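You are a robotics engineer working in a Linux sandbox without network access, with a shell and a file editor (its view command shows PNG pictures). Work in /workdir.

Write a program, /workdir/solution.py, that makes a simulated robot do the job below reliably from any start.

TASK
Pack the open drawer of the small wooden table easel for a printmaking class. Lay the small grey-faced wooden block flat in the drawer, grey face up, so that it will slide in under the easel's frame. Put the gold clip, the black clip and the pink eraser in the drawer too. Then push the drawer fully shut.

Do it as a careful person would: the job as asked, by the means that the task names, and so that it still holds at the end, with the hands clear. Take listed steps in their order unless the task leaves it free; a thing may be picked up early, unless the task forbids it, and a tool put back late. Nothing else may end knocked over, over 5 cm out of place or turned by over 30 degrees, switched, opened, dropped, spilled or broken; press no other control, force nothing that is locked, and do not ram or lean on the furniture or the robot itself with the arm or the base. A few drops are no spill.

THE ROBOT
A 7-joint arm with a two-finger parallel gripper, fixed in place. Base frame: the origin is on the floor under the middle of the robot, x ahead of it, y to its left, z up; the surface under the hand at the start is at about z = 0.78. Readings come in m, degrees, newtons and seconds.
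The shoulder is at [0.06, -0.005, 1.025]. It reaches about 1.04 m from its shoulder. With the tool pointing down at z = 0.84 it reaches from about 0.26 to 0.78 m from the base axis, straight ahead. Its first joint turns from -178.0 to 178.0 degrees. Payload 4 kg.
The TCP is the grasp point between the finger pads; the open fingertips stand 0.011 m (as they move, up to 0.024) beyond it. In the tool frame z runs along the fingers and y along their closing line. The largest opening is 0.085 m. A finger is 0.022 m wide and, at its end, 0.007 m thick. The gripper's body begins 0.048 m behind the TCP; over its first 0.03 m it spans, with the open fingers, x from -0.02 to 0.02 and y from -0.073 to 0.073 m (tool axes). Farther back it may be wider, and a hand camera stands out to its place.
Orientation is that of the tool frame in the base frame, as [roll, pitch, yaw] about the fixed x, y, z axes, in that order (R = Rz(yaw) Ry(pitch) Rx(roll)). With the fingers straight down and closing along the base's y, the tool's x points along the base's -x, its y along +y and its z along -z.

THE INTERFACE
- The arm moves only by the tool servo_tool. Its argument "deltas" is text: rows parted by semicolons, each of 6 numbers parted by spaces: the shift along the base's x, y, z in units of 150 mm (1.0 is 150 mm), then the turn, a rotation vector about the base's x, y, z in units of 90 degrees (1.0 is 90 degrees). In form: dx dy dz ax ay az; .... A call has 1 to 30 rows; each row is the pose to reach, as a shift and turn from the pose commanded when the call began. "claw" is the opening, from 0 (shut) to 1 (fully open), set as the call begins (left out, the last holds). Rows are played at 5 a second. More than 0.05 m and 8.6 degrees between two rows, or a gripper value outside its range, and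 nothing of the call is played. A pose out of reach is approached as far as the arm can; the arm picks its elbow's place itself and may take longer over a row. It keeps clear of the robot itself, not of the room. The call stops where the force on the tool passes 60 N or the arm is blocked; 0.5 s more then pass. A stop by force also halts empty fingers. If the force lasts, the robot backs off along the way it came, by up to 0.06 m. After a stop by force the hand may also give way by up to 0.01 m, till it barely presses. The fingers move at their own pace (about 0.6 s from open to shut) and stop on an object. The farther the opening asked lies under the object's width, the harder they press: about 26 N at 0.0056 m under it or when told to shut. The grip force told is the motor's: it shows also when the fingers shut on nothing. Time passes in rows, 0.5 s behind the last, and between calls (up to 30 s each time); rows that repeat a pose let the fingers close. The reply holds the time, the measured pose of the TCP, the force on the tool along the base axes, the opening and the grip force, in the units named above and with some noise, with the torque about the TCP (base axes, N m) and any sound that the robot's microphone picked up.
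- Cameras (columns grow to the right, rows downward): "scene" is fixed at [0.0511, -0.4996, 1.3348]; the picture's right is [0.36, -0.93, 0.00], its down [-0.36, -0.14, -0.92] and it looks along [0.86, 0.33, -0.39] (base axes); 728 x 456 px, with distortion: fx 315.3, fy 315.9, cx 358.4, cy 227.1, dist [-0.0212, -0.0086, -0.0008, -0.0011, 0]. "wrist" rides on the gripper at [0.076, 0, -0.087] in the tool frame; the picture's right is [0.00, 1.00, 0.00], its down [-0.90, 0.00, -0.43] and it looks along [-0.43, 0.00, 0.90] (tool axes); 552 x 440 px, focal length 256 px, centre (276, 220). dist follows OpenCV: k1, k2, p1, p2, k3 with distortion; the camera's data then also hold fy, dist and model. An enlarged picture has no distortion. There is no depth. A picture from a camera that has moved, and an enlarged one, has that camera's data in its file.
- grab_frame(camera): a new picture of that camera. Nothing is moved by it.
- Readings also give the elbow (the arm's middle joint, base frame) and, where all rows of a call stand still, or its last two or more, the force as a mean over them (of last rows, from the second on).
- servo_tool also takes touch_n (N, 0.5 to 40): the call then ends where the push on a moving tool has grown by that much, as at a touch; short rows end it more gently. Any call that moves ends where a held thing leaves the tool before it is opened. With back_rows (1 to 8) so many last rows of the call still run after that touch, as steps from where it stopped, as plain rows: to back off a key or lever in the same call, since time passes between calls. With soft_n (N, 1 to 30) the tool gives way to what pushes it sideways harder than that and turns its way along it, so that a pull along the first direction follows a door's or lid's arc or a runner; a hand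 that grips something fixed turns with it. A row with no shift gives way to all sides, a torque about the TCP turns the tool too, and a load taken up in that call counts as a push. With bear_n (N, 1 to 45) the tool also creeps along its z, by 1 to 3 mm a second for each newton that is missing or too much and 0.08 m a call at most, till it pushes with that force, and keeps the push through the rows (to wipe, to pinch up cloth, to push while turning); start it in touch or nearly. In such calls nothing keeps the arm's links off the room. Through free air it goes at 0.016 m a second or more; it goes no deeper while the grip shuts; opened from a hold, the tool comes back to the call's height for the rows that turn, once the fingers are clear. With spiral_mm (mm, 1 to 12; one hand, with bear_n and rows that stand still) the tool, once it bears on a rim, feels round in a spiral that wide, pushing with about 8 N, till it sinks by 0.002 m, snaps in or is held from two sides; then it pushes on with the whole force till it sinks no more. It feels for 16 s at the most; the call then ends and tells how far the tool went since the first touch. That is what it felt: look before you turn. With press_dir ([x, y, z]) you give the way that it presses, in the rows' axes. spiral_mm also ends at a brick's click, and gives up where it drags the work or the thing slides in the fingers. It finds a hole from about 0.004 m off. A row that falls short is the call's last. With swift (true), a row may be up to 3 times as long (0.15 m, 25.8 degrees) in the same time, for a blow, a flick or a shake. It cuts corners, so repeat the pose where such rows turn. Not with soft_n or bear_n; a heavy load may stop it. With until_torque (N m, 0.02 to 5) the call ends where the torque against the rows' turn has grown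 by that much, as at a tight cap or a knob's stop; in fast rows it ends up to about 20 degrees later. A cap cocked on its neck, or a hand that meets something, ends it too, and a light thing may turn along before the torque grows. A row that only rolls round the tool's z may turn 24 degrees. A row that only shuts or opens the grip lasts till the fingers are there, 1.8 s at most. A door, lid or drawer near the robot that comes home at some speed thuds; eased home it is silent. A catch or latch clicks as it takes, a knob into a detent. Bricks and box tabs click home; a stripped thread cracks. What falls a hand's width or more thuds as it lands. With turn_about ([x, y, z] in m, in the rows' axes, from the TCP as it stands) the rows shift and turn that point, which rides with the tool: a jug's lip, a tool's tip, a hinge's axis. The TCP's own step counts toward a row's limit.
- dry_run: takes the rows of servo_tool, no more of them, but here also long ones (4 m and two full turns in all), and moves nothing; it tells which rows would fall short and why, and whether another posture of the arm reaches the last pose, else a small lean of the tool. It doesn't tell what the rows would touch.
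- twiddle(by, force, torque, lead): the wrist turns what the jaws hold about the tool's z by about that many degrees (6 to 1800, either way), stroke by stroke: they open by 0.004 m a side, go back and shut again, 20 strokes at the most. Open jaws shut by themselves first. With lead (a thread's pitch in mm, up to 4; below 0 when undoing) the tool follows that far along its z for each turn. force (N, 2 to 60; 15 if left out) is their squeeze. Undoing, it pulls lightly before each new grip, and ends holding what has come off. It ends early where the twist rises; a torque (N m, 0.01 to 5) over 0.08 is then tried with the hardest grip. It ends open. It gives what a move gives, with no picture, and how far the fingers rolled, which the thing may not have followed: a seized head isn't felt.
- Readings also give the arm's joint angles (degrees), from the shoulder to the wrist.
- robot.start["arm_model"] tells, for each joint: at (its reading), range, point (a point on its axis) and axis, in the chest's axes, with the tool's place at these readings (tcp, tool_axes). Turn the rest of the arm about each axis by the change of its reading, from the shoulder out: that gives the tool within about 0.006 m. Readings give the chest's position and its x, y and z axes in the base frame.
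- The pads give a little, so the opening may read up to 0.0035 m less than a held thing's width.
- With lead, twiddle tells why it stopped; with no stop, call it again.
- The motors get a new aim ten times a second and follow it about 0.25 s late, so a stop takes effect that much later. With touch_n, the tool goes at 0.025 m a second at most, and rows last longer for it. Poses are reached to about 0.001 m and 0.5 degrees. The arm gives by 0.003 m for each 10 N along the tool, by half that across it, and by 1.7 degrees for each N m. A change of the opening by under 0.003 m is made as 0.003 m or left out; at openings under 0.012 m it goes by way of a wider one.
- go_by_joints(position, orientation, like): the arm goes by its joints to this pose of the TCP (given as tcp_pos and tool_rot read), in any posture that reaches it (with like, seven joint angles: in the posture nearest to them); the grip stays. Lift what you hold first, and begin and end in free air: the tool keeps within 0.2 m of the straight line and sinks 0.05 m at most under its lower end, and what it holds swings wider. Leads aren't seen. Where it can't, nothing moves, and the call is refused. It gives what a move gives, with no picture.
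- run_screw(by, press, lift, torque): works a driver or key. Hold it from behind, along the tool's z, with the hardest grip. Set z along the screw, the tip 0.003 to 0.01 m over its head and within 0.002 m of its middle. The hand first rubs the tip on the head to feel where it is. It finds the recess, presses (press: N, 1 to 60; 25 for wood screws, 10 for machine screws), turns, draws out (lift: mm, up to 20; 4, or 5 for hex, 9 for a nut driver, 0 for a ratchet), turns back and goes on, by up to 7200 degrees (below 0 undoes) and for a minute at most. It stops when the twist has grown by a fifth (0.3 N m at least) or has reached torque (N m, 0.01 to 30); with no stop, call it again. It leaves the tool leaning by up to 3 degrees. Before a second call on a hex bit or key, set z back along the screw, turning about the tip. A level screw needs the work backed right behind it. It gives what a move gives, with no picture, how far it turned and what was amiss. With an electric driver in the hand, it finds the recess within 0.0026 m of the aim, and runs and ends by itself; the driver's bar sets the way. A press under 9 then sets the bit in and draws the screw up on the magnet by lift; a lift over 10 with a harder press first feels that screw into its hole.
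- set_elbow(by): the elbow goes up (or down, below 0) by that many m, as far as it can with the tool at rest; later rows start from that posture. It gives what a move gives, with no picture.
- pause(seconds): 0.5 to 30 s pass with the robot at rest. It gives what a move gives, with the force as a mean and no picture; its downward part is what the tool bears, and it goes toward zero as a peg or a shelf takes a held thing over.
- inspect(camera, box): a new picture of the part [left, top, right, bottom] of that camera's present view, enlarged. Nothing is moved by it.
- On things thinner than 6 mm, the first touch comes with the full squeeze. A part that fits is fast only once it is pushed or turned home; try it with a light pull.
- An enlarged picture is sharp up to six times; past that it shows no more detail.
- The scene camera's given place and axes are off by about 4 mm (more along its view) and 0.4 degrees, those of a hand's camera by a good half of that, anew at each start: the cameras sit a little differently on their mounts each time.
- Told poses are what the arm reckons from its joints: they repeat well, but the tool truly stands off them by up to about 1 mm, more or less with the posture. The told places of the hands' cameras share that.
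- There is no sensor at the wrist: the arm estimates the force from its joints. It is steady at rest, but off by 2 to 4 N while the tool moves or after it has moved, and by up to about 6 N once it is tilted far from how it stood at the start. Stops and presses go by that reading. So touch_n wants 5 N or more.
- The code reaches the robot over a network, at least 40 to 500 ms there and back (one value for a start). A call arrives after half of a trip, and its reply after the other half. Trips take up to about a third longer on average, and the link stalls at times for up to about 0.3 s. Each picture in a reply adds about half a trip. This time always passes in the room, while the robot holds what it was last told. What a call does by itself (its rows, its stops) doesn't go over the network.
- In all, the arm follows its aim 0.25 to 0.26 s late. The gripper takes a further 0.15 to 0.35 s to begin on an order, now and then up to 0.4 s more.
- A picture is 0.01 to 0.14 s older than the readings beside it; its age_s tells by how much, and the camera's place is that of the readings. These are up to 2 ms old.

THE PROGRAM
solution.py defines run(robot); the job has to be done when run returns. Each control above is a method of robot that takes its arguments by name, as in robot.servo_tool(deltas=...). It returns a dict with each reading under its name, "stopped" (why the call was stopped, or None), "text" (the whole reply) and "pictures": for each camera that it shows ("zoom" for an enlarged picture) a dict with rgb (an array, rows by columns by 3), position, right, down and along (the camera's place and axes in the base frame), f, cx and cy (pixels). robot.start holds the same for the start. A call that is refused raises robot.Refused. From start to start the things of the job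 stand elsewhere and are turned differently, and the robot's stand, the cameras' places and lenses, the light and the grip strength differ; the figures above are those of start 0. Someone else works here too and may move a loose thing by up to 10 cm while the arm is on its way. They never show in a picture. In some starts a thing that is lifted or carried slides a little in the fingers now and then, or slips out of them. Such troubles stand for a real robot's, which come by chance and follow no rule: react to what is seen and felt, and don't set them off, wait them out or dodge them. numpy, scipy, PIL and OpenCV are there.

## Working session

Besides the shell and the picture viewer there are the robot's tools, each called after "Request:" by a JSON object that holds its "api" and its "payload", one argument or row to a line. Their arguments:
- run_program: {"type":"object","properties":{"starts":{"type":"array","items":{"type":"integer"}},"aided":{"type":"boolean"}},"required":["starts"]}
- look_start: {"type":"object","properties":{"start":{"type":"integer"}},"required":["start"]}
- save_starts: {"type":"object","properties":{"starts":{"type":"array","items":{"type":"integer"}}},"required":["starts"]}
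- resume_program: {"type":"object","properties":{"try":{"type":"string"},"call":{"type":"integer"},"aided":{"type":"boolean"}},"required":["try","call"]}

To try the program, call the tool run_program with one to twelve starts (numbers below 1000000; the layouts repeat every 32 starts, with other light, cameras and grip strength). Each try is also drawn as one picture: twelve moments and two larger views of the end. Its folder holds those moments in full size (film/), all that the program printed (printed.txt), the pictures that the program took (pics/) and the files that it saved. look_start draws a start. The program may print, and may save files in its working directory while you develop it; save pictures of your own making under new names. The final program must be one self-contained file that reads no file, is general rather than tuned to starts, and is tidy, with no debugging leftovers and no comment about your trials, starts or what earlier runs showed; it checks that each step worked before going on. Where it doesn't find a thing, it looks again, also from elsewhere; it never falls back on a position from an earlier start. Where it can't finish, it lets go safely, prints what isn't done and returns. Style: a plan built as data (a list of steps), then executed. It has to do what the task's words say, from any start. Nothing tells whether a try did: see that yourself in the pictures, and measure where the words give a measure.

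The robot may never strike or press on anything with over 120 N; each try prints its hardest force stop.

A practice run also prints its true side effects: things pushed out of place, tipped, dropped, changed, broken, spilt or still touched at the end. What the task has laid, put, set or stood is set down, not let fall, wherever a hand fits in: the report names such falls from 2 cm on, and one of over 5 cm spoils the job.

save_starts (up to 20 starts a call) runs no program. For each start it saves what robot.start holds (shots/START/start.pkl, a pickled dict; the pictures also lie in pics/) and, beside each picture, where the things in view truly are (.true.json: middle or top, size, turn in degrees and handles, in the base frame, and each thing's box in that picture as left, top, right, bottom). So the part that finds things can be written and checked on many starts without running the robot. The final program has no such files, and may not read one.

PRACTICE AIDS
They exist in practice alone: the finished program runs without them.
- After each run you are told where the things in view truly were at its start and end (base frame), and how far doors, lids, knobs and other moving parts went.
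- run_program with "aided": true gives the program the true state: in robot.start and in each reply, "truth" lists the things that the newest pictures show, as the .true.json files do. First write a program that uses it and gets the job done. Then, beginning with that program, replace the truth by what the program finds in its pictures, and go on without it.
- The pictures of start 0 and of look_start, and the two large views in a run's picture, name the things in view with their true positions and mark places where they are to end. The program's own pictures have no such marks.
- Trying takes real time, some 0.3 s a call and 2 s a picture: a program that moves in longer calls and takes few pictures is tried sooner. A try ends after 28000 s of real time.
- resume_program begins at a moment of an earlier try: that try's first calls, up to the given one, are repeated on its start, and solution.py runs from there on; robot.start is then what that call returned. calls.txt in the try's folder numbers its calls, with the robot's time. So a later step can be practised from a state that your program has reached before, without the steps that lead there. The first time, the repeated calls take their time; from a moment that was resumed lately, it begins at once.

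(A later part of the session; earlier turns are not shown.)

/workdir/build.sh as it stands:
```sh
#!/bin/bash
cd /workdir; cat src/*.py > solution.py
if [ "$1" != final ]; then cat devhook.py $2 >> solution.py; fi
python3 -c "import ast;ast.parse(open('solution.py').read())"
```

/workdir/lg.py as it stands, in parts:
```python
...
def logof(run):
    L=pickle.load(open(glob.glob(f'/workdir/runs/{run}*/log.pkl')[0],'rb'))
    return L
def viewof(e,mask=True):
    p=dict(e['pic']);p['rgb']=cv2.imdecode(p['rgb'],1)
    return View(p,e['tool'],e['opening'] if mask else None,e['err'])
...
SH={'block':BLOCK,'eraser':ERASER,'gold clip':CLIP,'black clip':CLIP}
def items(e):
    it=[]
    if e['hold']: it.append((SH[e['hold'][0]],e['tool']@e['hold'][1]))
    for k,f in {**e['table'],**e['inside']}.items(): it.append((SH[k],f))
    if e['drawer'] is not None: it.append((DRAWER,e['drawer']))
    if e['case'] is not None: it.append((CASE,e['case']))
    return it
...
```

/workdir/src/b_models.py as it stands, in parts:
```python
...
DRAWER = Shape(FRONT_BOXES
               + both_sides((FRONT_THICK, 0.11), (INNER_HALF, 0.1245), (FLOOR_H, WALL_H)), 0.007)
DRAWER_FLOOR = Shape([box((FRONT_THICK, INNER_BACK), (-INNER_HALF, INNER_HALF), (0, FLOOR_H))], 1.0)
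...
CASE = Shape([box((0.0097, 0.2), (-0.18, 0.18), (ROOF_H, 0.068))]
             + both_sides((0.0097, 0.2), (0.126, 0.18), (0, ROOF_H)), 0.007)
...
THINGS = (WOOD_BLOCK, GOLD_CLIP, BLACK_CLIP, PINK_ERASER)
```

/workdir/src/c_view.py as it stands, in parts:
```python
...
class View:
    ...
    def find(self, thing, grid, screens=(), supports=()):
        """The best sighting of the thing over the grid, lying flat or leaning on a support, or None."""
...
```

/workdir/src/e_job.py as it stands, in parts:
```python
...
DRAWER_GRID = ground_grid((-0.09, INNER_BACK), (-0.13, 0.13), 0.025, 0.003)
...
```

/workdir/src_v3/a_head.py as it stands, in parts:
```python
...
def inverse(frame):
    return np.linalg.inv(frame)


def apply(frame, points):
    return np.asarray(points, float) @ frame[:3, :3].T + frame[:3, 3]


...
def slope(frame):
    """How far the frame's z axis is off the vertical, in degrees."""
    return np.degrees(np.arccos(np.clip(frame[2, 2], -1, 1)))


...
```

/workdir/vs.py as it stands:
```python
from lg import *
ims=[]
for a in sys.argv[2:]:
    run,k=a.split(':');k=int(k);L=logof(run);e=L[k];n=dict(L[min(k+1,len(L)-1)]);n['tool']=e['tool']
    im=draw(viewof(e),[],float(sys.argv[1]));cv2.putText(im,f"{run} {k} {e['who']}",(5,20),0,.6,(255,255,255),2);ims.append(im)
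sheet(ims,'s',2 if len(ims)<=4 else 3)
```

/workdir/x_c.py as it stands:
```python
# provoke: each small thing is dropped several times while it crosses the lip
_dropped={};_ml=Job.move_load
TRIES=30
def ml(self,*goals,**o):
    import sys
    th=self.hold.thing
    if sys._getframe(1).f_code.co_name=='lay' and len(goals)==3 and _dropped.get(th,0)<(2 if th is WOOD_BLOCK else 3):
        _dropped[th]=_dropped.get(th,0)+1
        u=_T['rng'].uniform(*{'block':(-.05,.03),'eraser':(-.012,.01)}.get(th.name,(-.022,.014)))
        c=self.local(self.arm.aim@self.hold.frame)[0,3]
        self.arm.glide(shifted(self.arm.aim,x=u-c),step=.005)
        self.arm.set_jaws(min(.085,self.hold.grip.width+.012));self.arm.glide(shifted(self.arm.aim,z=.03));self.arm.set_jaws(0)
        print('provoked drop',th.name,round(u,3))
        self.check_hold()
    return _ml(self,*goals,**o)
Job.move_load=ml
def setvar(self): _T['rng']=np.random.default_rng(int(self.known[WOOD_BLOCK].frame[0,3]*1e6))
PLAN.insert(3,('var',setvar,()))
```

```bash
cd /workdir && for r in 36 13; do grep -A16 'forced drag' runs/017_start$r/log.txt | grep -E 'NOT|spot|nudge|forced' | sed -E 's/q=\[[^]]*\]//' | cut -c1-170; done; ./build.sh dev x_c.py
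```

```text
forced drag
  choose_nudge ('(-0.3963 0.0931 0.0299 y135.2 s155.0)', array([ 0.0373, -0.0171, -0.    ]))
  look 4 spot_near
  spot block ('(0.4497 0.0395 0.7800 y132.0 s0.0)', 0.25) ([0.449, 0.041, 0.789], 133.0, 0)
  look 5 spot_near
  spot block ('(0.5084 0.0594 0.7800 y129.1 s0.0)', 0.32) ([0.508, 0.061, 0.789], 130.0, 0)
forced drag
  choose_nudge ('(-0.2167 0.5719 0.0314 y-179.6 s155.0)', array([ 0.0002, -0.041 , -0.    ]))
  look 11 spot_near
  spot gold clip ('(0.5667 0.5153 0.7800 y-117.7 s0.0)', 0.38) ([0.567, 0.515, 0.785], -28.0, 0)
  look 12 spot_near
  spot gold clip ('(0.5732 0.4924 0.7800 y-134.0 s0.0)', 0.36) ([0.574, 0.495, 0.785], -43.0, 0)
forced drag
  choose_nudge ('(-0.2400 0.3915 0.0314 y-179.8 s155.0)', array([ 0.0029, -0.0409, -0.    ]))
  look 18 spot_near
  spot black clip ('(0.5466 0.3278 0.7800 y158.9 s0.0)', 0.55) ([0.547, 0.328, 0.785], -111.0, 0)
  look 19 spot_near
  spot black clip ('(0.5476 0.3134 0.7800 y158.9 s0.0)', 0.44) ([0.548, 0.315, 0.785], -110.0, 0)
forced drag
  choose_nudge ('(-0.2992 -0.3218 0.0299 y-179.8 s155.0)', array([0.0111, 0.0395, 0.    ]))
  look 25 spot_near
  spot eraser ('(0.4910 -0.2940 0.7800 y94.4 s0.0)', 0.45) ([0.49, -0.293, 0.786], 94.0, 0)
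  look 26 spot_near
  spot eraser ('(0.4954 -0.2648 0.7800 y89.4 s0.0)', 0.44) ([0.496, -0.265, 0.786], 88.0, 0)
forced drag
  choose_nudge ('(-0.4648 -0.1902 0.0299 y-134.8 s155.0)', array([0.0335, 0.0236, 0.    ]))
  look 6 spot_near
  spot block ('(0.3225 -0.1007 0.7800 y13.7 s0.0)', 0.29) ([0.321, -0.101, 0.789], 14.0, 0)
  look 7 spot_near
  spot block ('(0.3461 -0.0368 0.7800 y10.8 s0.0)', 0.41) ([0.347, -0.036, 0.789], 11.0, 0)
forced drag
  choose_nudge ('(-0.2021 0.5559 0.0314 y-179.8 s155.0)', array([-0.0007, -0.041 , -0.    ]))
  look 13 spot_near
  spot gold clip ('(0.5307 0.5423 0.7800 y157.7 s0.0)', 0.38) ([0.531, 0.542, 0.785], -111.0, 0)
  look 14 spot_near
  spot gold clip ('(0.5310 0.5274 0.7800 y159.5 s0.0)', 0.37) ([0.53, 0.526, 0.785], -111.0, 0)
forced drag
  choose_nudge ('(-0.3114 0.2414 0.0314 y-179.8 s155.0)', array([ 0.0157, -0.0379, -0.    ]))
  look 20 spot_near
  spot black clip ('(0.4356 0.2394 0.7800 y-112.9 s0.0)', 0.35) ([0.435, 0.239, 0.785], -22.0, 0)
  look 21 spot_near
  spot black clip ('(0.4501 0.2229 0.7800 y-123.8 s0.0)', 0.41) ([0.449, 0.222, 0.785], -33.0, 0)
forced drag
  choose_nudge ('(-0.2795 -0.0500 0.0299 y-134.8 s155.0)', array([0.0354, 0.0207, 0.    ]))
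  look 27 spot_near
  spot eraser ('(0.4838 0.0164 0.7800 y42.4 s0.0)', 0.45) ([0.482, 0.015, 0.786], -138.0, 0)
   mv t=313 (0.4723 0.0061 0.8099 ) err 24.5mm 0.1d w=0.0000 F=[-0.1, -0.4, 0.0]  NOT stopped in row 7: the force on the tool changed by as much as was asked; the command
  look 28 spot_near
  spot eraser ('(0.4889 0.0185 0.7800 y41.9 s0.0)', 0.44) ([0.49, 0.019, 0.786], -138.0, 0)
```

Request:
{"api": "run_program", "payload": {
  "starts": [4,9,16,18],
  "aided": true
}}

```text
start 4: the program ran to its end; ended at 1000 s after 489 calls; force stops 0; side effects: none; picture: runs/018_start4/film.png
truly, at the start (base frame, m): lino block middle [0.449, 0.041, 0.789], turned 133.0 degrees; table easel drawer compartment top [0.855, -0.015, 0.791], turned -90.0 degrees; drawing board clip middle [0.567, 0.515, 0.785], turned -28.0 degrees; drawing board clip middle [0.547, 0.328, 0.785], turned -111.0 degrees; eraser middle [0.49, -0.293, 0.786], turned 94.0 degrees; table easel drawer middle [0.859, -0.015, 0.802], slid to 0.11 (shut 0.0, open 0.12); desk second upper drawer middle [0.485, -0.319, 0.717], slid to 0.0 (shut 0.0, open 0.336)
truly, at the end (base frame, m): lino block middle [0.977, -0.016, 0.8], turned 180.0 degrees; table easel drawer compartment top [0.969, -0.015, 0.791], turned -90.0 degrees; drawing board clip middle [0.933, 0.056, 0.796], turned -90.0 degrees; eraser middle [0.915, -0.016, 0.797], turned 90.0 degrees; table easel drawer middle [0.973, -0.015, 0.802], slid to 0.0 (shut 0.0, open 0.12); round brush middle [0.85, 0.195, 0.855], turned -179.0 degrees; round brush middle [0.832, 0.211, 0.861], turned 145.0 degrees; board clip jaw middle [0.924, -0.089, 0.801], turned to -0.0 degrees (shut 0.0, open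 28.0); round brush middle [0.843, 0.202, 0.852], turned -169.0 degrees; board clip jaw middle [0.927, 0.056, 0.801], turned to -0.0 degrees (shut 0.0, open 28.0); table easel middle [0.969, -0.015, 0.99], turned -90.0 degrees; round brush middle [0.833, 0.231, 0.859], turned 168.0 degrees; canvas panel middle [0.954, -0.003, 1.041], turned -90.0 degrees; sketchbook middle [0.759, -0.288, 0.818], turned -101.0 degrees; round brush middle [0.873, 0.207, 0.854], turned 162.0 degrees; art book middle [0.754, -0.286, 0.803], turned -103.0 degrees
truly, parts that move: table easel drawer slides from 0 (shut) to 120 (open) mm: 110 at the start, 0 to 110 on the way, 0 at the end; desk second upper drawer slides from 0 (shut) to 336 (open) mm: 0 at the start, 0 to 0 on the way, 0 at the end; board clip jaw turns from 0 (shut) to 28 (open) degrees: -0 at the start, -0 to -0 on the way, -0 at the end; board clip jaw turns from 0 (shut) to 28 (open) degrees: -0 at the start, -0 to -0 on the way, -0 at the end; board clip jaw turns from 0 (shut) to 28 (open) degrees: -0 at the start, -0 to -0 on the way, -0 at the end; desk first upper drawer slides from 0 (shut) to 336 (open) mm: 0 at the start, 0 to 0 on the way, 0 at the end; desk second lower drawer slides from 0 (shut) to 336 (open) mm: 0 at the start, 0 to 0 on the way, 0 at the end; desk first lower drawer slides from 0 (shut) to 336 (open) mm: 0 at the start, 0 to 0 on the way, 0 at the end
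provoked drop block -0.035
The block hangs askew in the fingers; trying again
The block lies elsewhere than expected; trying again
provoked drop block -0.007
provoked drop gold clip 0.004
provoked drop gold clip -0.015
provoked drop gold clip -0.021
The gold clip hangs askew in the fingers; trying again
provoked drop black clip 0.011
The black clip hangs askew in the fingers; trying again
provoked drop black clip 0.004
provoked drop black clip 0.007
provoked drop eraser 0.008
Done: push the drawer shut

start 9: the program ran to its end; ended at 1273 s after 537 calls; force stops 0; side effects: none; picture: runs/018_start9/film.png
truly, at the start (base frame, m): lino block middle [0.51, 0.075, 0.789], turned 65.0 degrees; table easel drawer compartment top [0.855, -0.065, 0.791], turned -90.0 degrees; drawing board clip middle [0.478, 0.376, 0.785], turned -171.0 degrees; drawing board clip middle [0.585, 0.218, 0.785], turned 71.0 degrees; eraser middle [0.364, -0.259, 0.786], turned 156.0 degrees; table easel drawer middle [0.859, -0.065, 0.802], slid to 0.11 (shut 0.0, open 0.12); board clip jaw middle [0.591, 0.216, 0.791], turned to -0.0 degrees (shut 0.0, open 28.0); board clip jaw middle [0.477, 0.382, 0.791], turned to -0.0 degrees (shut 0.0, open 28.0); desk first upper drawer middle [0.486, 0.34, 0.717], slid to 0.0 (shut 0.0, open 0.336); desk first lower drawer middle [0.486, 0.34, 0.652], slid to 0.0 (shut 0.0, open 0.336)
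truly, at the end (base frame, m): lino block middle [0.997, -0.065, 0.8], turned 180.0 degrees; table easel drawer compartment top [0.965, -0.065, 0.791], turned -90.0 degrees; drawing board clip middle [0.928, 0.007, 0.796], turned -90.0 degrees; drawing board clip middle [0.921, -0.076, 0.8], turned 90.0 degrees; eraser middle [0.895, -0.066, 0.81], turned -90.0 degrees; table easel drawer middle [0.969, -0.065, 0.802], slid to 0.0 (shut 0.0, open 0.12); board clip jaw middle [0.929, -0.076, 0.805], turned to -0.0 degrees (shut 0.0, open 28.0); board clip jaw middle [0.922, 0.007, 0.801], turned to -0.0 degrees (shut 0.0, open 28.0); table easel middle [0.965, -0.065, 0.99], turned -90.0 degrees; round brush middle [0.833, 0.181, 0.859], turned 168.0 degrees; canvas panel middle [0.95, -0.053, 1.041], turned -90.0 degrees; sketchbook middle [0.759, -0.338, 0.818], turned -101.0 degrees; art book middle [0.754, -0.336, 0.803], turned -103.0 degrees; round brush middle [0.843, 0.189, 0.855], turned 160.0 degrees; brush cup middle [0.855, 0.17, 0.826], turned 180.0 degrees; sketchbook middle [0.757, -0.336, 0.786], turned -101.0 degrees
truly, parts that move: table easel drawer slides from 0 (shut) to 120 (open) mm: 110 at the start, -0 to 110.1 on the way, 0 at the end; board clip jaw turns from 0 (shut) to 28 (open) degrees: -0 at the start, -0 to -0 on the way, -0 at the end; board clip jaw turns from 0 (shut) to 28 (open) degrees: -0 at the start, -0 to -0 on the way, -0 at the end; desk first upper drawer slides from 0 (shut) to 336 (open) mm: 0 at the start, 0 to 0 on the way, 0 at the end; desk first lower drawer slides from 0 (shut) to 336 (open) mm: 0 at the start, 0 to 0 on the way, 0 at the end; board clip jaw turns from 0 (shut) to 28 (open) degrees: -0 at the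 start, -0 to -0 on the way, -0 at the end; desk second upper drawer slides from 0 (shut) to 336 (open) mm: 0 at the start, 0 to 0 on the way, 0 at the end; desk second lower drawer slides from 0 (shut) to 336 (open) mm: 0 at the start, 0 to 0 on the way, 0 at the end
provoked drop block 0.018
provoked drop block 0.021
provoked drop gold clip -0.019
The gold clip hangs askew in the fingers; trying again
provoked drop gold clip -0.004
provoked drop gold clip 0.001
provoked drop black clip 0.013
The black clip hangs askew in the fingers; trying again
provoked drop black clip -0.02
provoked drop black clip 0.006
The black clip lies elsewhere than expected; trying again
The black clip lies elsewhere than expected; trying again
The black clip lies elsewhere than expected; trying again
The black clip lies elsewhere than expected; trying again
The black clip lies elsewhere than expected; trying again
provoked drop eraser -0.005
provoked drop eraser 0.005
provoked drop eraser 0.004
The black clip is not where it was; trying again
The black clip lies elsewhere than expected; trying again
Done: push the drawer shut

start 16: the program ran to its end; ended at 1021 s after 460 calls; force stops 0; side effects: none; picture: runs/018_start16/film.png
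truly, at the start (base frame, m): lino block middle [0.481, 0.071, 0.789], turned -20.0 degrees; table easel drawer compartment top [0.805, -0.015, 0.791], turned -90.0 degrees; drawing board clip middle [0.393, 0.528, 0.785], turned 120.0 degrees; drawing board clip middle [0.548, 0.547, 0.785], turned -150.0 degrees; eraser middle [0.288, -0.326, 0.786], turned 143.0 degrees; table easel drawer middle [0.809, -0.015, 0.802], slid to 0.11 (shut 0.0, open 0.12); desk second upper drawer middle [0.435, -0.318, 0.717], slid to 0.0 (shut 0.0, open 0.336); sketchbook middle [0.709, -0.288, 0.818], turned -101.0 degrees; art book middle [0.704, -0.286, 0.803], turned -103.0 degrees; sketchbook middle [0.707, -0.286, 0.786], turned -101.0 degrees
truly, at the end (base frame, m): lino block middle [0.947, -0.017, 0.8], turned 180.0 degrees; table easel drawer compartment top [0.915, -0.015, 0.791], turned -90.0 degrees; drawing board clip middle [0.907, 0.056, 0.796], turned 90.0 degrees; drawing board clip middle [0.871, -0.026, 0.796], turned 90.0 degrees; eraser middle [0.842, -0.016, 0.804], turned 90.0 degrees; table easel drawer middle [0.919, -0.015, 0.802], slid to 0.0 (shut 0.0, open 0.12); board clip jaw middle [0.877, -0.026, 0.801], turned to -0.0 degrees (shut 0.0, open 28.0); round brush middle [0.8, 0.195, 0.855], turned -179.0 degrees; round brush middle [0.782, 0.211, 0.861], turned 145.0 degrees; round brush middle [0.793, 0.202, 0.852], turned -169.0 degrees; table easel middle [0.914, -0.015, 0.99], turned -90.0 degrees; round brush middle [0.783, 0.231, 0.859], turned 168.0 degrees; canvas panel middle [0.899, -0.003, 1.041], turned -90.0 degrees; sketchbook middle [0.709, -0.288, 0.818], turned -101.0 degrees; round brush middle [0.823, 0.207, 0.854],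 turned 162.0 degrees; art book middle [0.704, -0.286, 0.803], turned -103.0 degrees
truly, parts that move: table easel drawer slides from 0 (shut) to 120 (open) mm: 110 at the start, -0 to 110 on the way, 0 at the end; desk second upper drawer slides from 0 (shut) to 336 (open) mm: 0 at the start, 0 to 0 on the way, 0 at the end; board clip jaw turns from 0 (shut) to 28 (open) degrees: -0 at the start, -0 to -0 on the way, -0 at the end; board clip jaw turns from 0 (shut) to 28 (open) degrees: -0 at the start, -0 to -0 on the way, -0 at the end; desk first upper drawer slides from 0 (shut) to 336 (open) mm: 0 at the start, 0 to 0 on the way, 0 at the end; desk first lower drawer slides from 0 (shut) to 336 (open) mm: 0 at the start, 0 to 0 on the way, 0 at the end; board clip jaw turns from 0 (shut) to 28 (open) degrees: -0 at the start, -0 to -0 on the way, -0 at the end; desk second lower drawer slides from 0 (shut) to 336 (open) mm: 0 at the start, 0 to 0 on the way, 0 at the end
provoked drop block 0.007
provoked drop block -0.044
The block lies elsewhere than expected; trying again
provoked drop gold clip -0.012
provoked drop gold clip 0.006
provoked drop gold clip 0.012
provoked drop black clip -0.003
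provoked drop black clip 0.006
The black clip hangs askew in the fingers; trying again
provoked drop black clip 0.013
The black clip lies elsewhere than expected; trying again
The black clip lies elsewhere than expected; trying again
provoked drop eraser -0.01
  FALLBACK 79 eraser 0.08 [0.24 0.96] instead of (0.6743 -0.0355 0.7800 y123.6 s0.0)
  FALLBACK 80 eraser 0.18 [0.   0.87] instead of (0.6729 -0.0370 0.7800 y124.2 s0.0)
  FALLBACK 81 eraser 0.26 [0.  0.9] instead of (0.6720 -0.0379 0.7800 y123.6 s0.0)
provoked drop eraser 0.0
provoked drop eraser -0.007
Done: push the drawer shut

start 18: the program ran to its end; ended at 977 s after 503 calls; force stops 0; side effects: none; picture: runs/018_start18/film.png
truly, at the start (base frame, m): lino block middle [0.372, 0.17, 0.789], turned -85.0 degrees; table easel drawer compartment top [0.805, 0.035, 0.791], turned -90.0 degrees; drawing board clip middle [0.529, 0.618, 0.785], turned 124.0 degrees; drawing board clip middle [0.356, 0.3, 0.785], turned 37.0 degrees; eraser middle [0.376, -0.124, 0.786], turned -42.0 degrees; table easel drawer middle [0.809, 0.035, 0.802], slid to 0.11 (shut 0.0, open 0.12); board clip jaw middle [0.359, 0.295, 0.791], turned to -0.0 degrees (shut 0.0, open 28.0); round brush middle [0.782, 0.261, 0.861], turned 145.0 degrees; round brush middle [0.783, 0.281, 0.859], turned 168.0 degrees; round brush middle [0.794, 0.252, 0.852], turned -169.0 degrees; round brush middle [0.8, 0.245, 0.855], turned -179.0 degrees; round brush middle [0.793, 0.289, 0.855], turned 160.0 degrees; desk first upper drawer middle [0.436, 0.44, 0.717], slid to 0.0 (shut 0.0, open 0.336); round brush middle [0.807, 0.29, 0.851], turned 169.0 degrees
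truly, at the end (base frame, m): lino block middle [0.922, 0.035, 0.8], turned 0.0 degrees; table easel drawer compartment top [0.915, 0.035, 0.791], turned -90.0 degrees; drawing board clip middle [0.876, 0.108, 0.8], turned 90.0 degrees; drawing board clip middle [0.905, -0.037, 0.796], turned 89.0 degrees; eraser middle [0.855, 0.036, 0.802], turned 90.0 degrees; table easel drawer middle [0.919, 0.035, 0.802], slid to 0.0 (shut 0.0, open 0.12); round brush middle [0.782, 0.261, 0.861], turned 145.0 degrees; board clip jaw middle [0.872, 0.108, 0.792], turned to -0.0 degrees (shut 0.0, open 28.0); table easel middle [0.914, 0.035, 0.99], turned -90.0 degrees; round brush middle [0.783, 0.281, 0.859], turned 168.0 degrees; canvas panel middle [0.899, 0.047, 1.041], turned -90.0 degrees; sketchbook middle [0.709, -0.238, 0.818], turned -101.0 degrees; art book middle [0.704, -0.236, 0.803], turned -103.0 degrees; brush cup middle [0.805, 0.27, 0.826], turned 180.0 degrees; sketchbook middle [0.707, -0.236, 0.786], turned -101.0 degrees; board clip jaw middle [0.911, -0.037, 0.801], turned to -0.0 degrees (shut 0.0, open 28.0)
truly, parts that move: table easel drawer slides from 0 (shut) to 120 (open) mm: 110 at the start, -0 to 110 on the way, 0 at the end; board clip jaw turns from 0 (shut) to 28 (open) degrees: -0 at the start, -0 to -0 on the way, -0 at the end; desk first upper drawer slides from 0 (shut) to 336 (open) mm: 0 at the start, 0 to 0 on the way, 0 at the end; board clip jaw turns from 0 (shut) to 28 (open) degrees: -0 at the start, -0 to -0 on the way, -0 at the end; board clip jaw turns from 0 (shut) to 28 (open) degrees: -0 at the start, -0 to -0 on the way, -0 at the end; desk first lower drawer slides from 0 (shut) to 336 (open) mm: 0 at the start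, 0 to 0 on the way, 0 at the end; desk second upper drawer slides from 0 (shut) to 336 (open) mm: 0 at the start, 0 to 0 on the way, 0 at the end; desk second lower drawer slides from 0 (shut) to 336 (open) mm: 0 at the start, 0 to 0 on the way, 0 at the end
provoked drop block -0.047
The block lies elsewhere than expected; trying again
provoked drop block 0.016
provoked drop gold clip 0.003
The gold clip hangs askew in the fingers; trying again
provoked drop gold clip 0.007
provoked drop gold clip -0.0
provoked drop black clip -0.015
The black clip hangs askew in the fingers; trying again
provoked drop black clip -0.014
provoked drop black clip -0.013
The black clip hangs askew in the fingers; trying again
provoked drop eraser 0.001
provoked drop eraser -0.01
provoked drop eraser -0.001
Done: push the drawer shut
```

```bash
cd /workdir && grep -A14 'forced drag' runs/017_start36/log.txt | head -14 | sed -E 's/q=\[[^]]*\]//' | cut -c1-170; echo; awk '/provoked drop black clip 0.006/{p=1} p' runs/018_start9/log.txt | grep -E 'NOT|^[A-Za-z]|  (look|spot|choose|see_)' | sed -E 's/q=\[[^]]*\]//' | cut -c1-150 | head -130
```

```text
forced drag
  choose_nudge ('(-0.3963 0.0931 0.0299 y135.2 s155.0)', array([ 0.0373, -0.0171, -0.    ]))
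   mv t=42 (0.3712 0.0791 0.9099 ) err 0.3mm 0.1d w=0.0851 F=[1.5, 1.1, -1.0]  
  look 4 spot_near
  spot block ('(0.4497 0.0395 0.7800 y132.0 s0.0)', 0.25) ([0.449, 0.041, 0.789], 133.0, 0)
   mv t=45 (0.3712 0.0791 0.9099 ) err 0.3mm 0.1d w=0.0000 F=[1.4, 1.2, -0.9]  
   mv t=50 (0.3712 0.0791 0.8099 ) err 0.6mm 0.1d w=0.0000 F=[0.8, 1.3, 0.5]  
   mv t=54 (0.4084 0.0620 0.8099 ) err 0.6mm 0.1d w=0.0000 F=[-0.6, 1.6, -0.7]  
   mv t=55 (0.4084 0.0620 0.8800 ) err 0.7mm 0.1d w=0.0000 F=[0.1, 0.6, 0.3]  
   mv t=58 (0.4084 0.0620 0.8800 ) err 0.3mm 0.1d w=0.0851 F=[-0.4, -0.1, 0.8]  
   mv t=64 (0.4283 0.0378 1.0000 ) err 0.2mm 0.2d w=0.0851 F=[-0.8, 0.4, -0.6]  
  look 5 spot_near
  find block ('(0.5084 0.0594 0.7800 y129.1 s0.0)', 0.32) ([0.508, 0.061, 0.789], 130.0, 0) 0.5s
  spot block ('(0.5084 0.0594 0.7800 y129.1 s0.0)', 0.32) ([0.508, 0.061, 0.789], 130.0, 0)

provoked drop black clip 0.006
The black clip slipped out of the fingers; trying again
  look 86 view_drawer
  spot black clip ('(0.7707 -0.0762 0.8040 y0.0 s0.0)', 0.12) ([0.78, -0.075, 0.807], 90.0, 27)
  choose_grasp (0.0236, 0.055, array([180.,  25., 180.]))
  look 87 spot_near
  spot black clip ('(0.7795 -0.0750 0.7990 y2.6 s28.6)', 0.24) ([0.78, -0.075, 0.807], 90.0, 27)
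The black clip lies elsewhere than expected; trying again
  choose_grasp (0.0236, 0.036, array([180.,  53., 180.]))
  look 88 spot_near
  spot black clip ('(0.7779 -0.0751 0.7999 y3.3 s28.6)', 0.19) ([0.78, -0.075, 0.807], 90.0, 27)
  look 89 spot_near
  spot black clip ('(0.7909 -0.0753 0.8096 y-179.7 s13.8)', 0.17) ([0.78, -0.075, 0.807], 90.0, 27)
The black clip lies elsewhere than expected; trying again
  choose_grasp (0.0236, 0.055, array([180.,  11.,  -0.]))
  look 90 spot_near
  spot black clip ('(0.7709 -0.0758 0.8025 y-1.1 s18.7)', 0.11) ([0.78, -0.075, 0.807], 90.0, 27)
The black clip lies elsewhere than expected; trying again
  choose_grasp (0.0236, 0.055, array([180.,  43., 180.]))
  look 91 spot_near
  spot black clip ('(0.7802 -0.0753 0.7978 y3.1 s29.8)', 0.22) ([0.78, -0.075, 0.807], 90.0, 27)
The black clip lies elsewhere than expected; trying again
  choose_grasp (0.0236, 0.036, array([180.,  54., 180.]))
  look 92 spot_near
  spot black clip ('(0.9370 -0.0631 0.7899 y-11.8 s12.2)', 0.22) ([0.78, -0.075, 0.807], 90.0, 27)
The black clip lies elsewhere than expected; trying again
  choose_grasp None
Done: put the black clip in the drawer
  choose_grasp (0.05, 0.075, array([180.,  25.,  90.]))
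  look 93 spot_near
  spot eraser ('(0.3620 -0.2577 0.7800 y-23.4 s0.0)', 0.25) ([0.364, -0.259, 0.786], 156.0, 0)
  look 94 spot_near
  spot eraser ('(0.3622 -0.2578 0.7800 y-23.4 s0.0)', 0.19) ([0.364, -0.259, 0.786], 156.0, 0)
  look 95 see_hold
  see_hold ('eraser', 0.51, 'd=[1 0 1] tilt 0 (0)')
  choose_spot (array([0.028 , 0.    , 0.0181]), 'gap', 0.1108)
  look 96 see_hold
  see_hold ('eraser', 0.68, 'd=[1 0 0] tilt 0 (0)')
provoked drop eraser -0.005
The eraser slipped out of the fingers; trying again
  look 97 view_drawer
  spot eraser ('(0.7183 -0.0604 0.7800 y91.9 s0.0)', 0.49) ([0.718, -0.06, 0.786], -87.0, 180)
  choose_grasp (0.05, 0.075, array([180.,  25.,  90.]))
  look 98 spot_near
  spot eraser ('(0.7178 -0.0604 0.7800 y91.9 s0.0)', 0.37) ([0.718, -0.06, 0.786], -87.0, 180)
  look 99 spot_near
  spot eraser ('(0.7168 -0.0607 0.7800 y92.5 s0.0)', 0.31) ([0.718, -0.06, 0.786], -87.0, 180)
  look 100 see_hold
  see_hold ('eraser', 0.64, 'd=[2 0 1] tilt 180 (0)')
  choose_spot (array([0.028 , 0.    , 0.0188]), 'gap', 0.111)
  look 101 see_hold
  see_hold ('eraser', 0.68, 'd=[2 1 0] tilt 180 (0)')
provoked drop eraser 0.005
The eraser slipped out of the fingers; trying again
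  look 102 view_drawer
  spot eraser ('(0.7256 -0.0780 0.7800 y112.8 s0.0)', 0.46) ([0.725, -0.078, 0.786], -68.0, 0)
  choose_grasp (0.05, 0.075, array([180.,  25.,  90.]))
  look 103 spot_near
  spot eraser ('(0.7284 -0.0781 0.7800 y112.2 s0.0)', 0.42) ([0.725, -0.078, 0.786], -68.0, 0)
  look 104 spot_near
  spot eraser ('(0.7274 -0.0777 0.7800 y111.5 s0.0)', 0.4) ([0.725, -0.078, 0.786], -68.0, 0)
  look 105 see_hold
  see_hold ('eraser', 0.66, 'd=[-1  0  1] tilt 0 (0)')
  choose_spot (array([0.028 , 0.    , 0.0182]), 'gap', 0.1108)
  look 106 see_hold
  see_hold ('eraser', 0.69, 'd=[-1  1  0] tilt 0 (0)')
provoked drop eraser 0.004
The eraser slipped out of the fingers; trying again
  look 107 view_drawer
  spot eraser ('(0.7208 -0.0620 0.7800 y91.9 s0.0)', 0.48) ([0.72, -0.062, 0.786], -88.0, 180)
  choose_grasp (0.05, 0.075, array([180.,  25.,  90.]))
  look 108 spot_near
  spot eraser ('(0.7218 -0.0623 0.7800 y91.9 s0.0)', 0.41) ([0.72, -0.062, 0.786], -88.0, 180)
  look 109 spot_near
  spot eraser ('(0.7183 -0.0624 0.7800 y91.9 s0.0)', 0.32) ([0.72, -0.062, 0.786], -88.0, 180)
  look 110 see_hold
  see_hold ('eraser', 0.68, 'd=[3 1 1] tilt 180 (0)')
  choose_spot (array([0.028 , 0.    , 0.0182]), 'gap', 0.1108)
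  look 111 see_hold
  see_hold ('eraser', 0.7, 'd=[2 1 1] tilt 180 (0)')
   mv t=1170 (0.7854 -0.0660 0.8164) err 33.1mm 0.4d w=0.0469 F=[-1.4, -1.3, -1.1]  NOT stopped in row 4: the force on the tool changed by as much as 
  look 112 view_drawer
  spot eraser ('(0.7888 -0.0665 0.7910 y88.7 s0.0)', 0.4) ([0.786, -0.066, 0.81], -90.0, 153)
Done: put the eraser in the drawer
  look 113 view_drawer
  spot block ('(0.9049 -0.0669 0.7931 y-0.3 s9.4)', 0.14) ([0.889, -0.065, 0.8], 180.0, 0)
  spot gold clip ('(0.8217 0.0066 0.7910 y180.0 s0.0)', 0.2) ([0.82, 0.007, 0.796], -90.0, 0)
  spot black clip ('(0.8588 -0.0667 0.8210 y-179.4 s0.0)', 0.12) ([0.813, -0.076, 0.801], 90.0, 11)
  spot eraser ('(0.7890 -0.0668 0.7910 y88.6 s0.0)', 0.3) ([0.786, -0.066, 0.81], -90.0, 153)
  choose_grasp None
  choose_nudge ('(0.0631 -0.0458 0.0724 y-179.9 s155.0)', array([0.0108, 0.0396, 0.    ]))
  look 114 spot_near
  spot black clip None ([0.813, -0.076, 0.801], 90.0, 11)
The black clip is not where it was; trying again
  look 115 view_drawer
  spot black clip ('(0.8253 -0.0747 0.8149 y-173.5 s20.6)', 0.12) ([0.813, -0.076, 0.801], 90.0, 11)
  choose_grasp (0.0236, 0.036, array([180.,  11.,  -0.]))
  look 116 spot_near
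  spot black clip ('(0.8223 -0.0759 0.8002 y98.7 s34.7)', 0.11) ([0.813, -0.076, 0.801], 90.0, 11)
The black clip lies elsewhere than expected; trying again
  choose_grasp None
Done: check that everything is in the drawer
   mv t=1261 (0.8605 -0.0662 0.8104) err 9.2mm 0.2d w=0.0000 F=[-1.8, 0.9, 0.4]  NOT stopped in row 21: the force on the tool changed by as much as wa
  look 117 shut
Done: push the drawer shut
```

```bash
cd /workdir && cat > t18.py <<'E'
from lg import *
TH={t.name:t for t in THINGS}
import time
res={n:[] for n in TH}
for run in sorted(glob.glob('runs/01[4678]*')):
    L=logof(os.path.basename(run));n=0
    for k,e in enumerate(L):
        if e['who'] not in('view_drawer',) or e['case'] is None: continue
        D=e['drawer'];loc={nm:(inverse(D)@f)[:3,3] for nm,f in e['table'].items()}
        far=[nm for nm,p in loc.items() if p[0]<-.13 or abs(p[1])>.2]
        key=tuple(far)
        if not far or key in L[0].setdefault('seen',{}) and L[0]['seen'][key]>=2: continue
        L[0]['seen'][key]=L[0]['seen'].get(key,0)+1
        if e['cur'] not in loc: continue
        v=viewof(e)
        for nm in far:
            oth=[(SH[o],f) for o,f in e['table'].items() if o!=nm]
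            r=v.find(TH[nm],apply(D,DRAWER_GRID),[(DRAWER,D),(CASE,e['case'])]+oth,[(DRAWER,D),(DRAWER_FLOOR,D)]+oth)
            res[nm].append(round(r.score,2) if r else 0)
            if r: print(run,k,nm,round(r.score,2),(inverse(D)@r.frame)[:3,3],round(slope(r.frame)),flush=True)
print({n:(len(x),sum(a>0 for a in x)) for n,x in res.items()})
E
time python3 t18.py; grep -h -A3 'view_drawer' runs/01[4678]*/log.txt | grep 'spot black' | awk '{print $9}' | tr -d ')' | sort -n | tr '\n' ' '
```

```text
runs/014_start36 20 black clip 0.14 [0.1479 0.0039 0.0312] 31
runs/014_start38 27 black clip 0.14 [ 0.1211 -0.0045  0.03  ] 0
runs/018_start18 35 black clip 0.11 [0.1407 0.0092 0.03  ] 0
runs/018_start18 60 black clip 0.11 [0.1402 0.0054 0.03  ] 0
runs/018_start18 75 black clip 0.12 [0.1398 0.0084 0.03  ] 0
runs/018_start4 76 black clip 0.11 [ 0.1384 -0.0036  0.03  ] 0
{'block': (8, 0), 'gold clip': (20, 0), 'black clip': (35, np.int64(6)), 'eraser': (42, 0)}
0.12 0.12 0.12 0.13 0.14 0.15 0.15 0.2 0.22 0.24 0.24 0.26 0.29 0.31 0.32 0.33 0.33 0.33 0.33 0.34 0.34 0.38 0.38 0.38 0.4 0.4 0.41 0.43 
real	2m0.706s
user	2m0.132s
sys	0m1.425s
```

```bash
cd /workdir && python3 vs.py 1.0 018_start9:86 018_start9:89 018_start9:92 018_start9:113 018_start9:115 018_start16:79
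```

```text
(no output)
```

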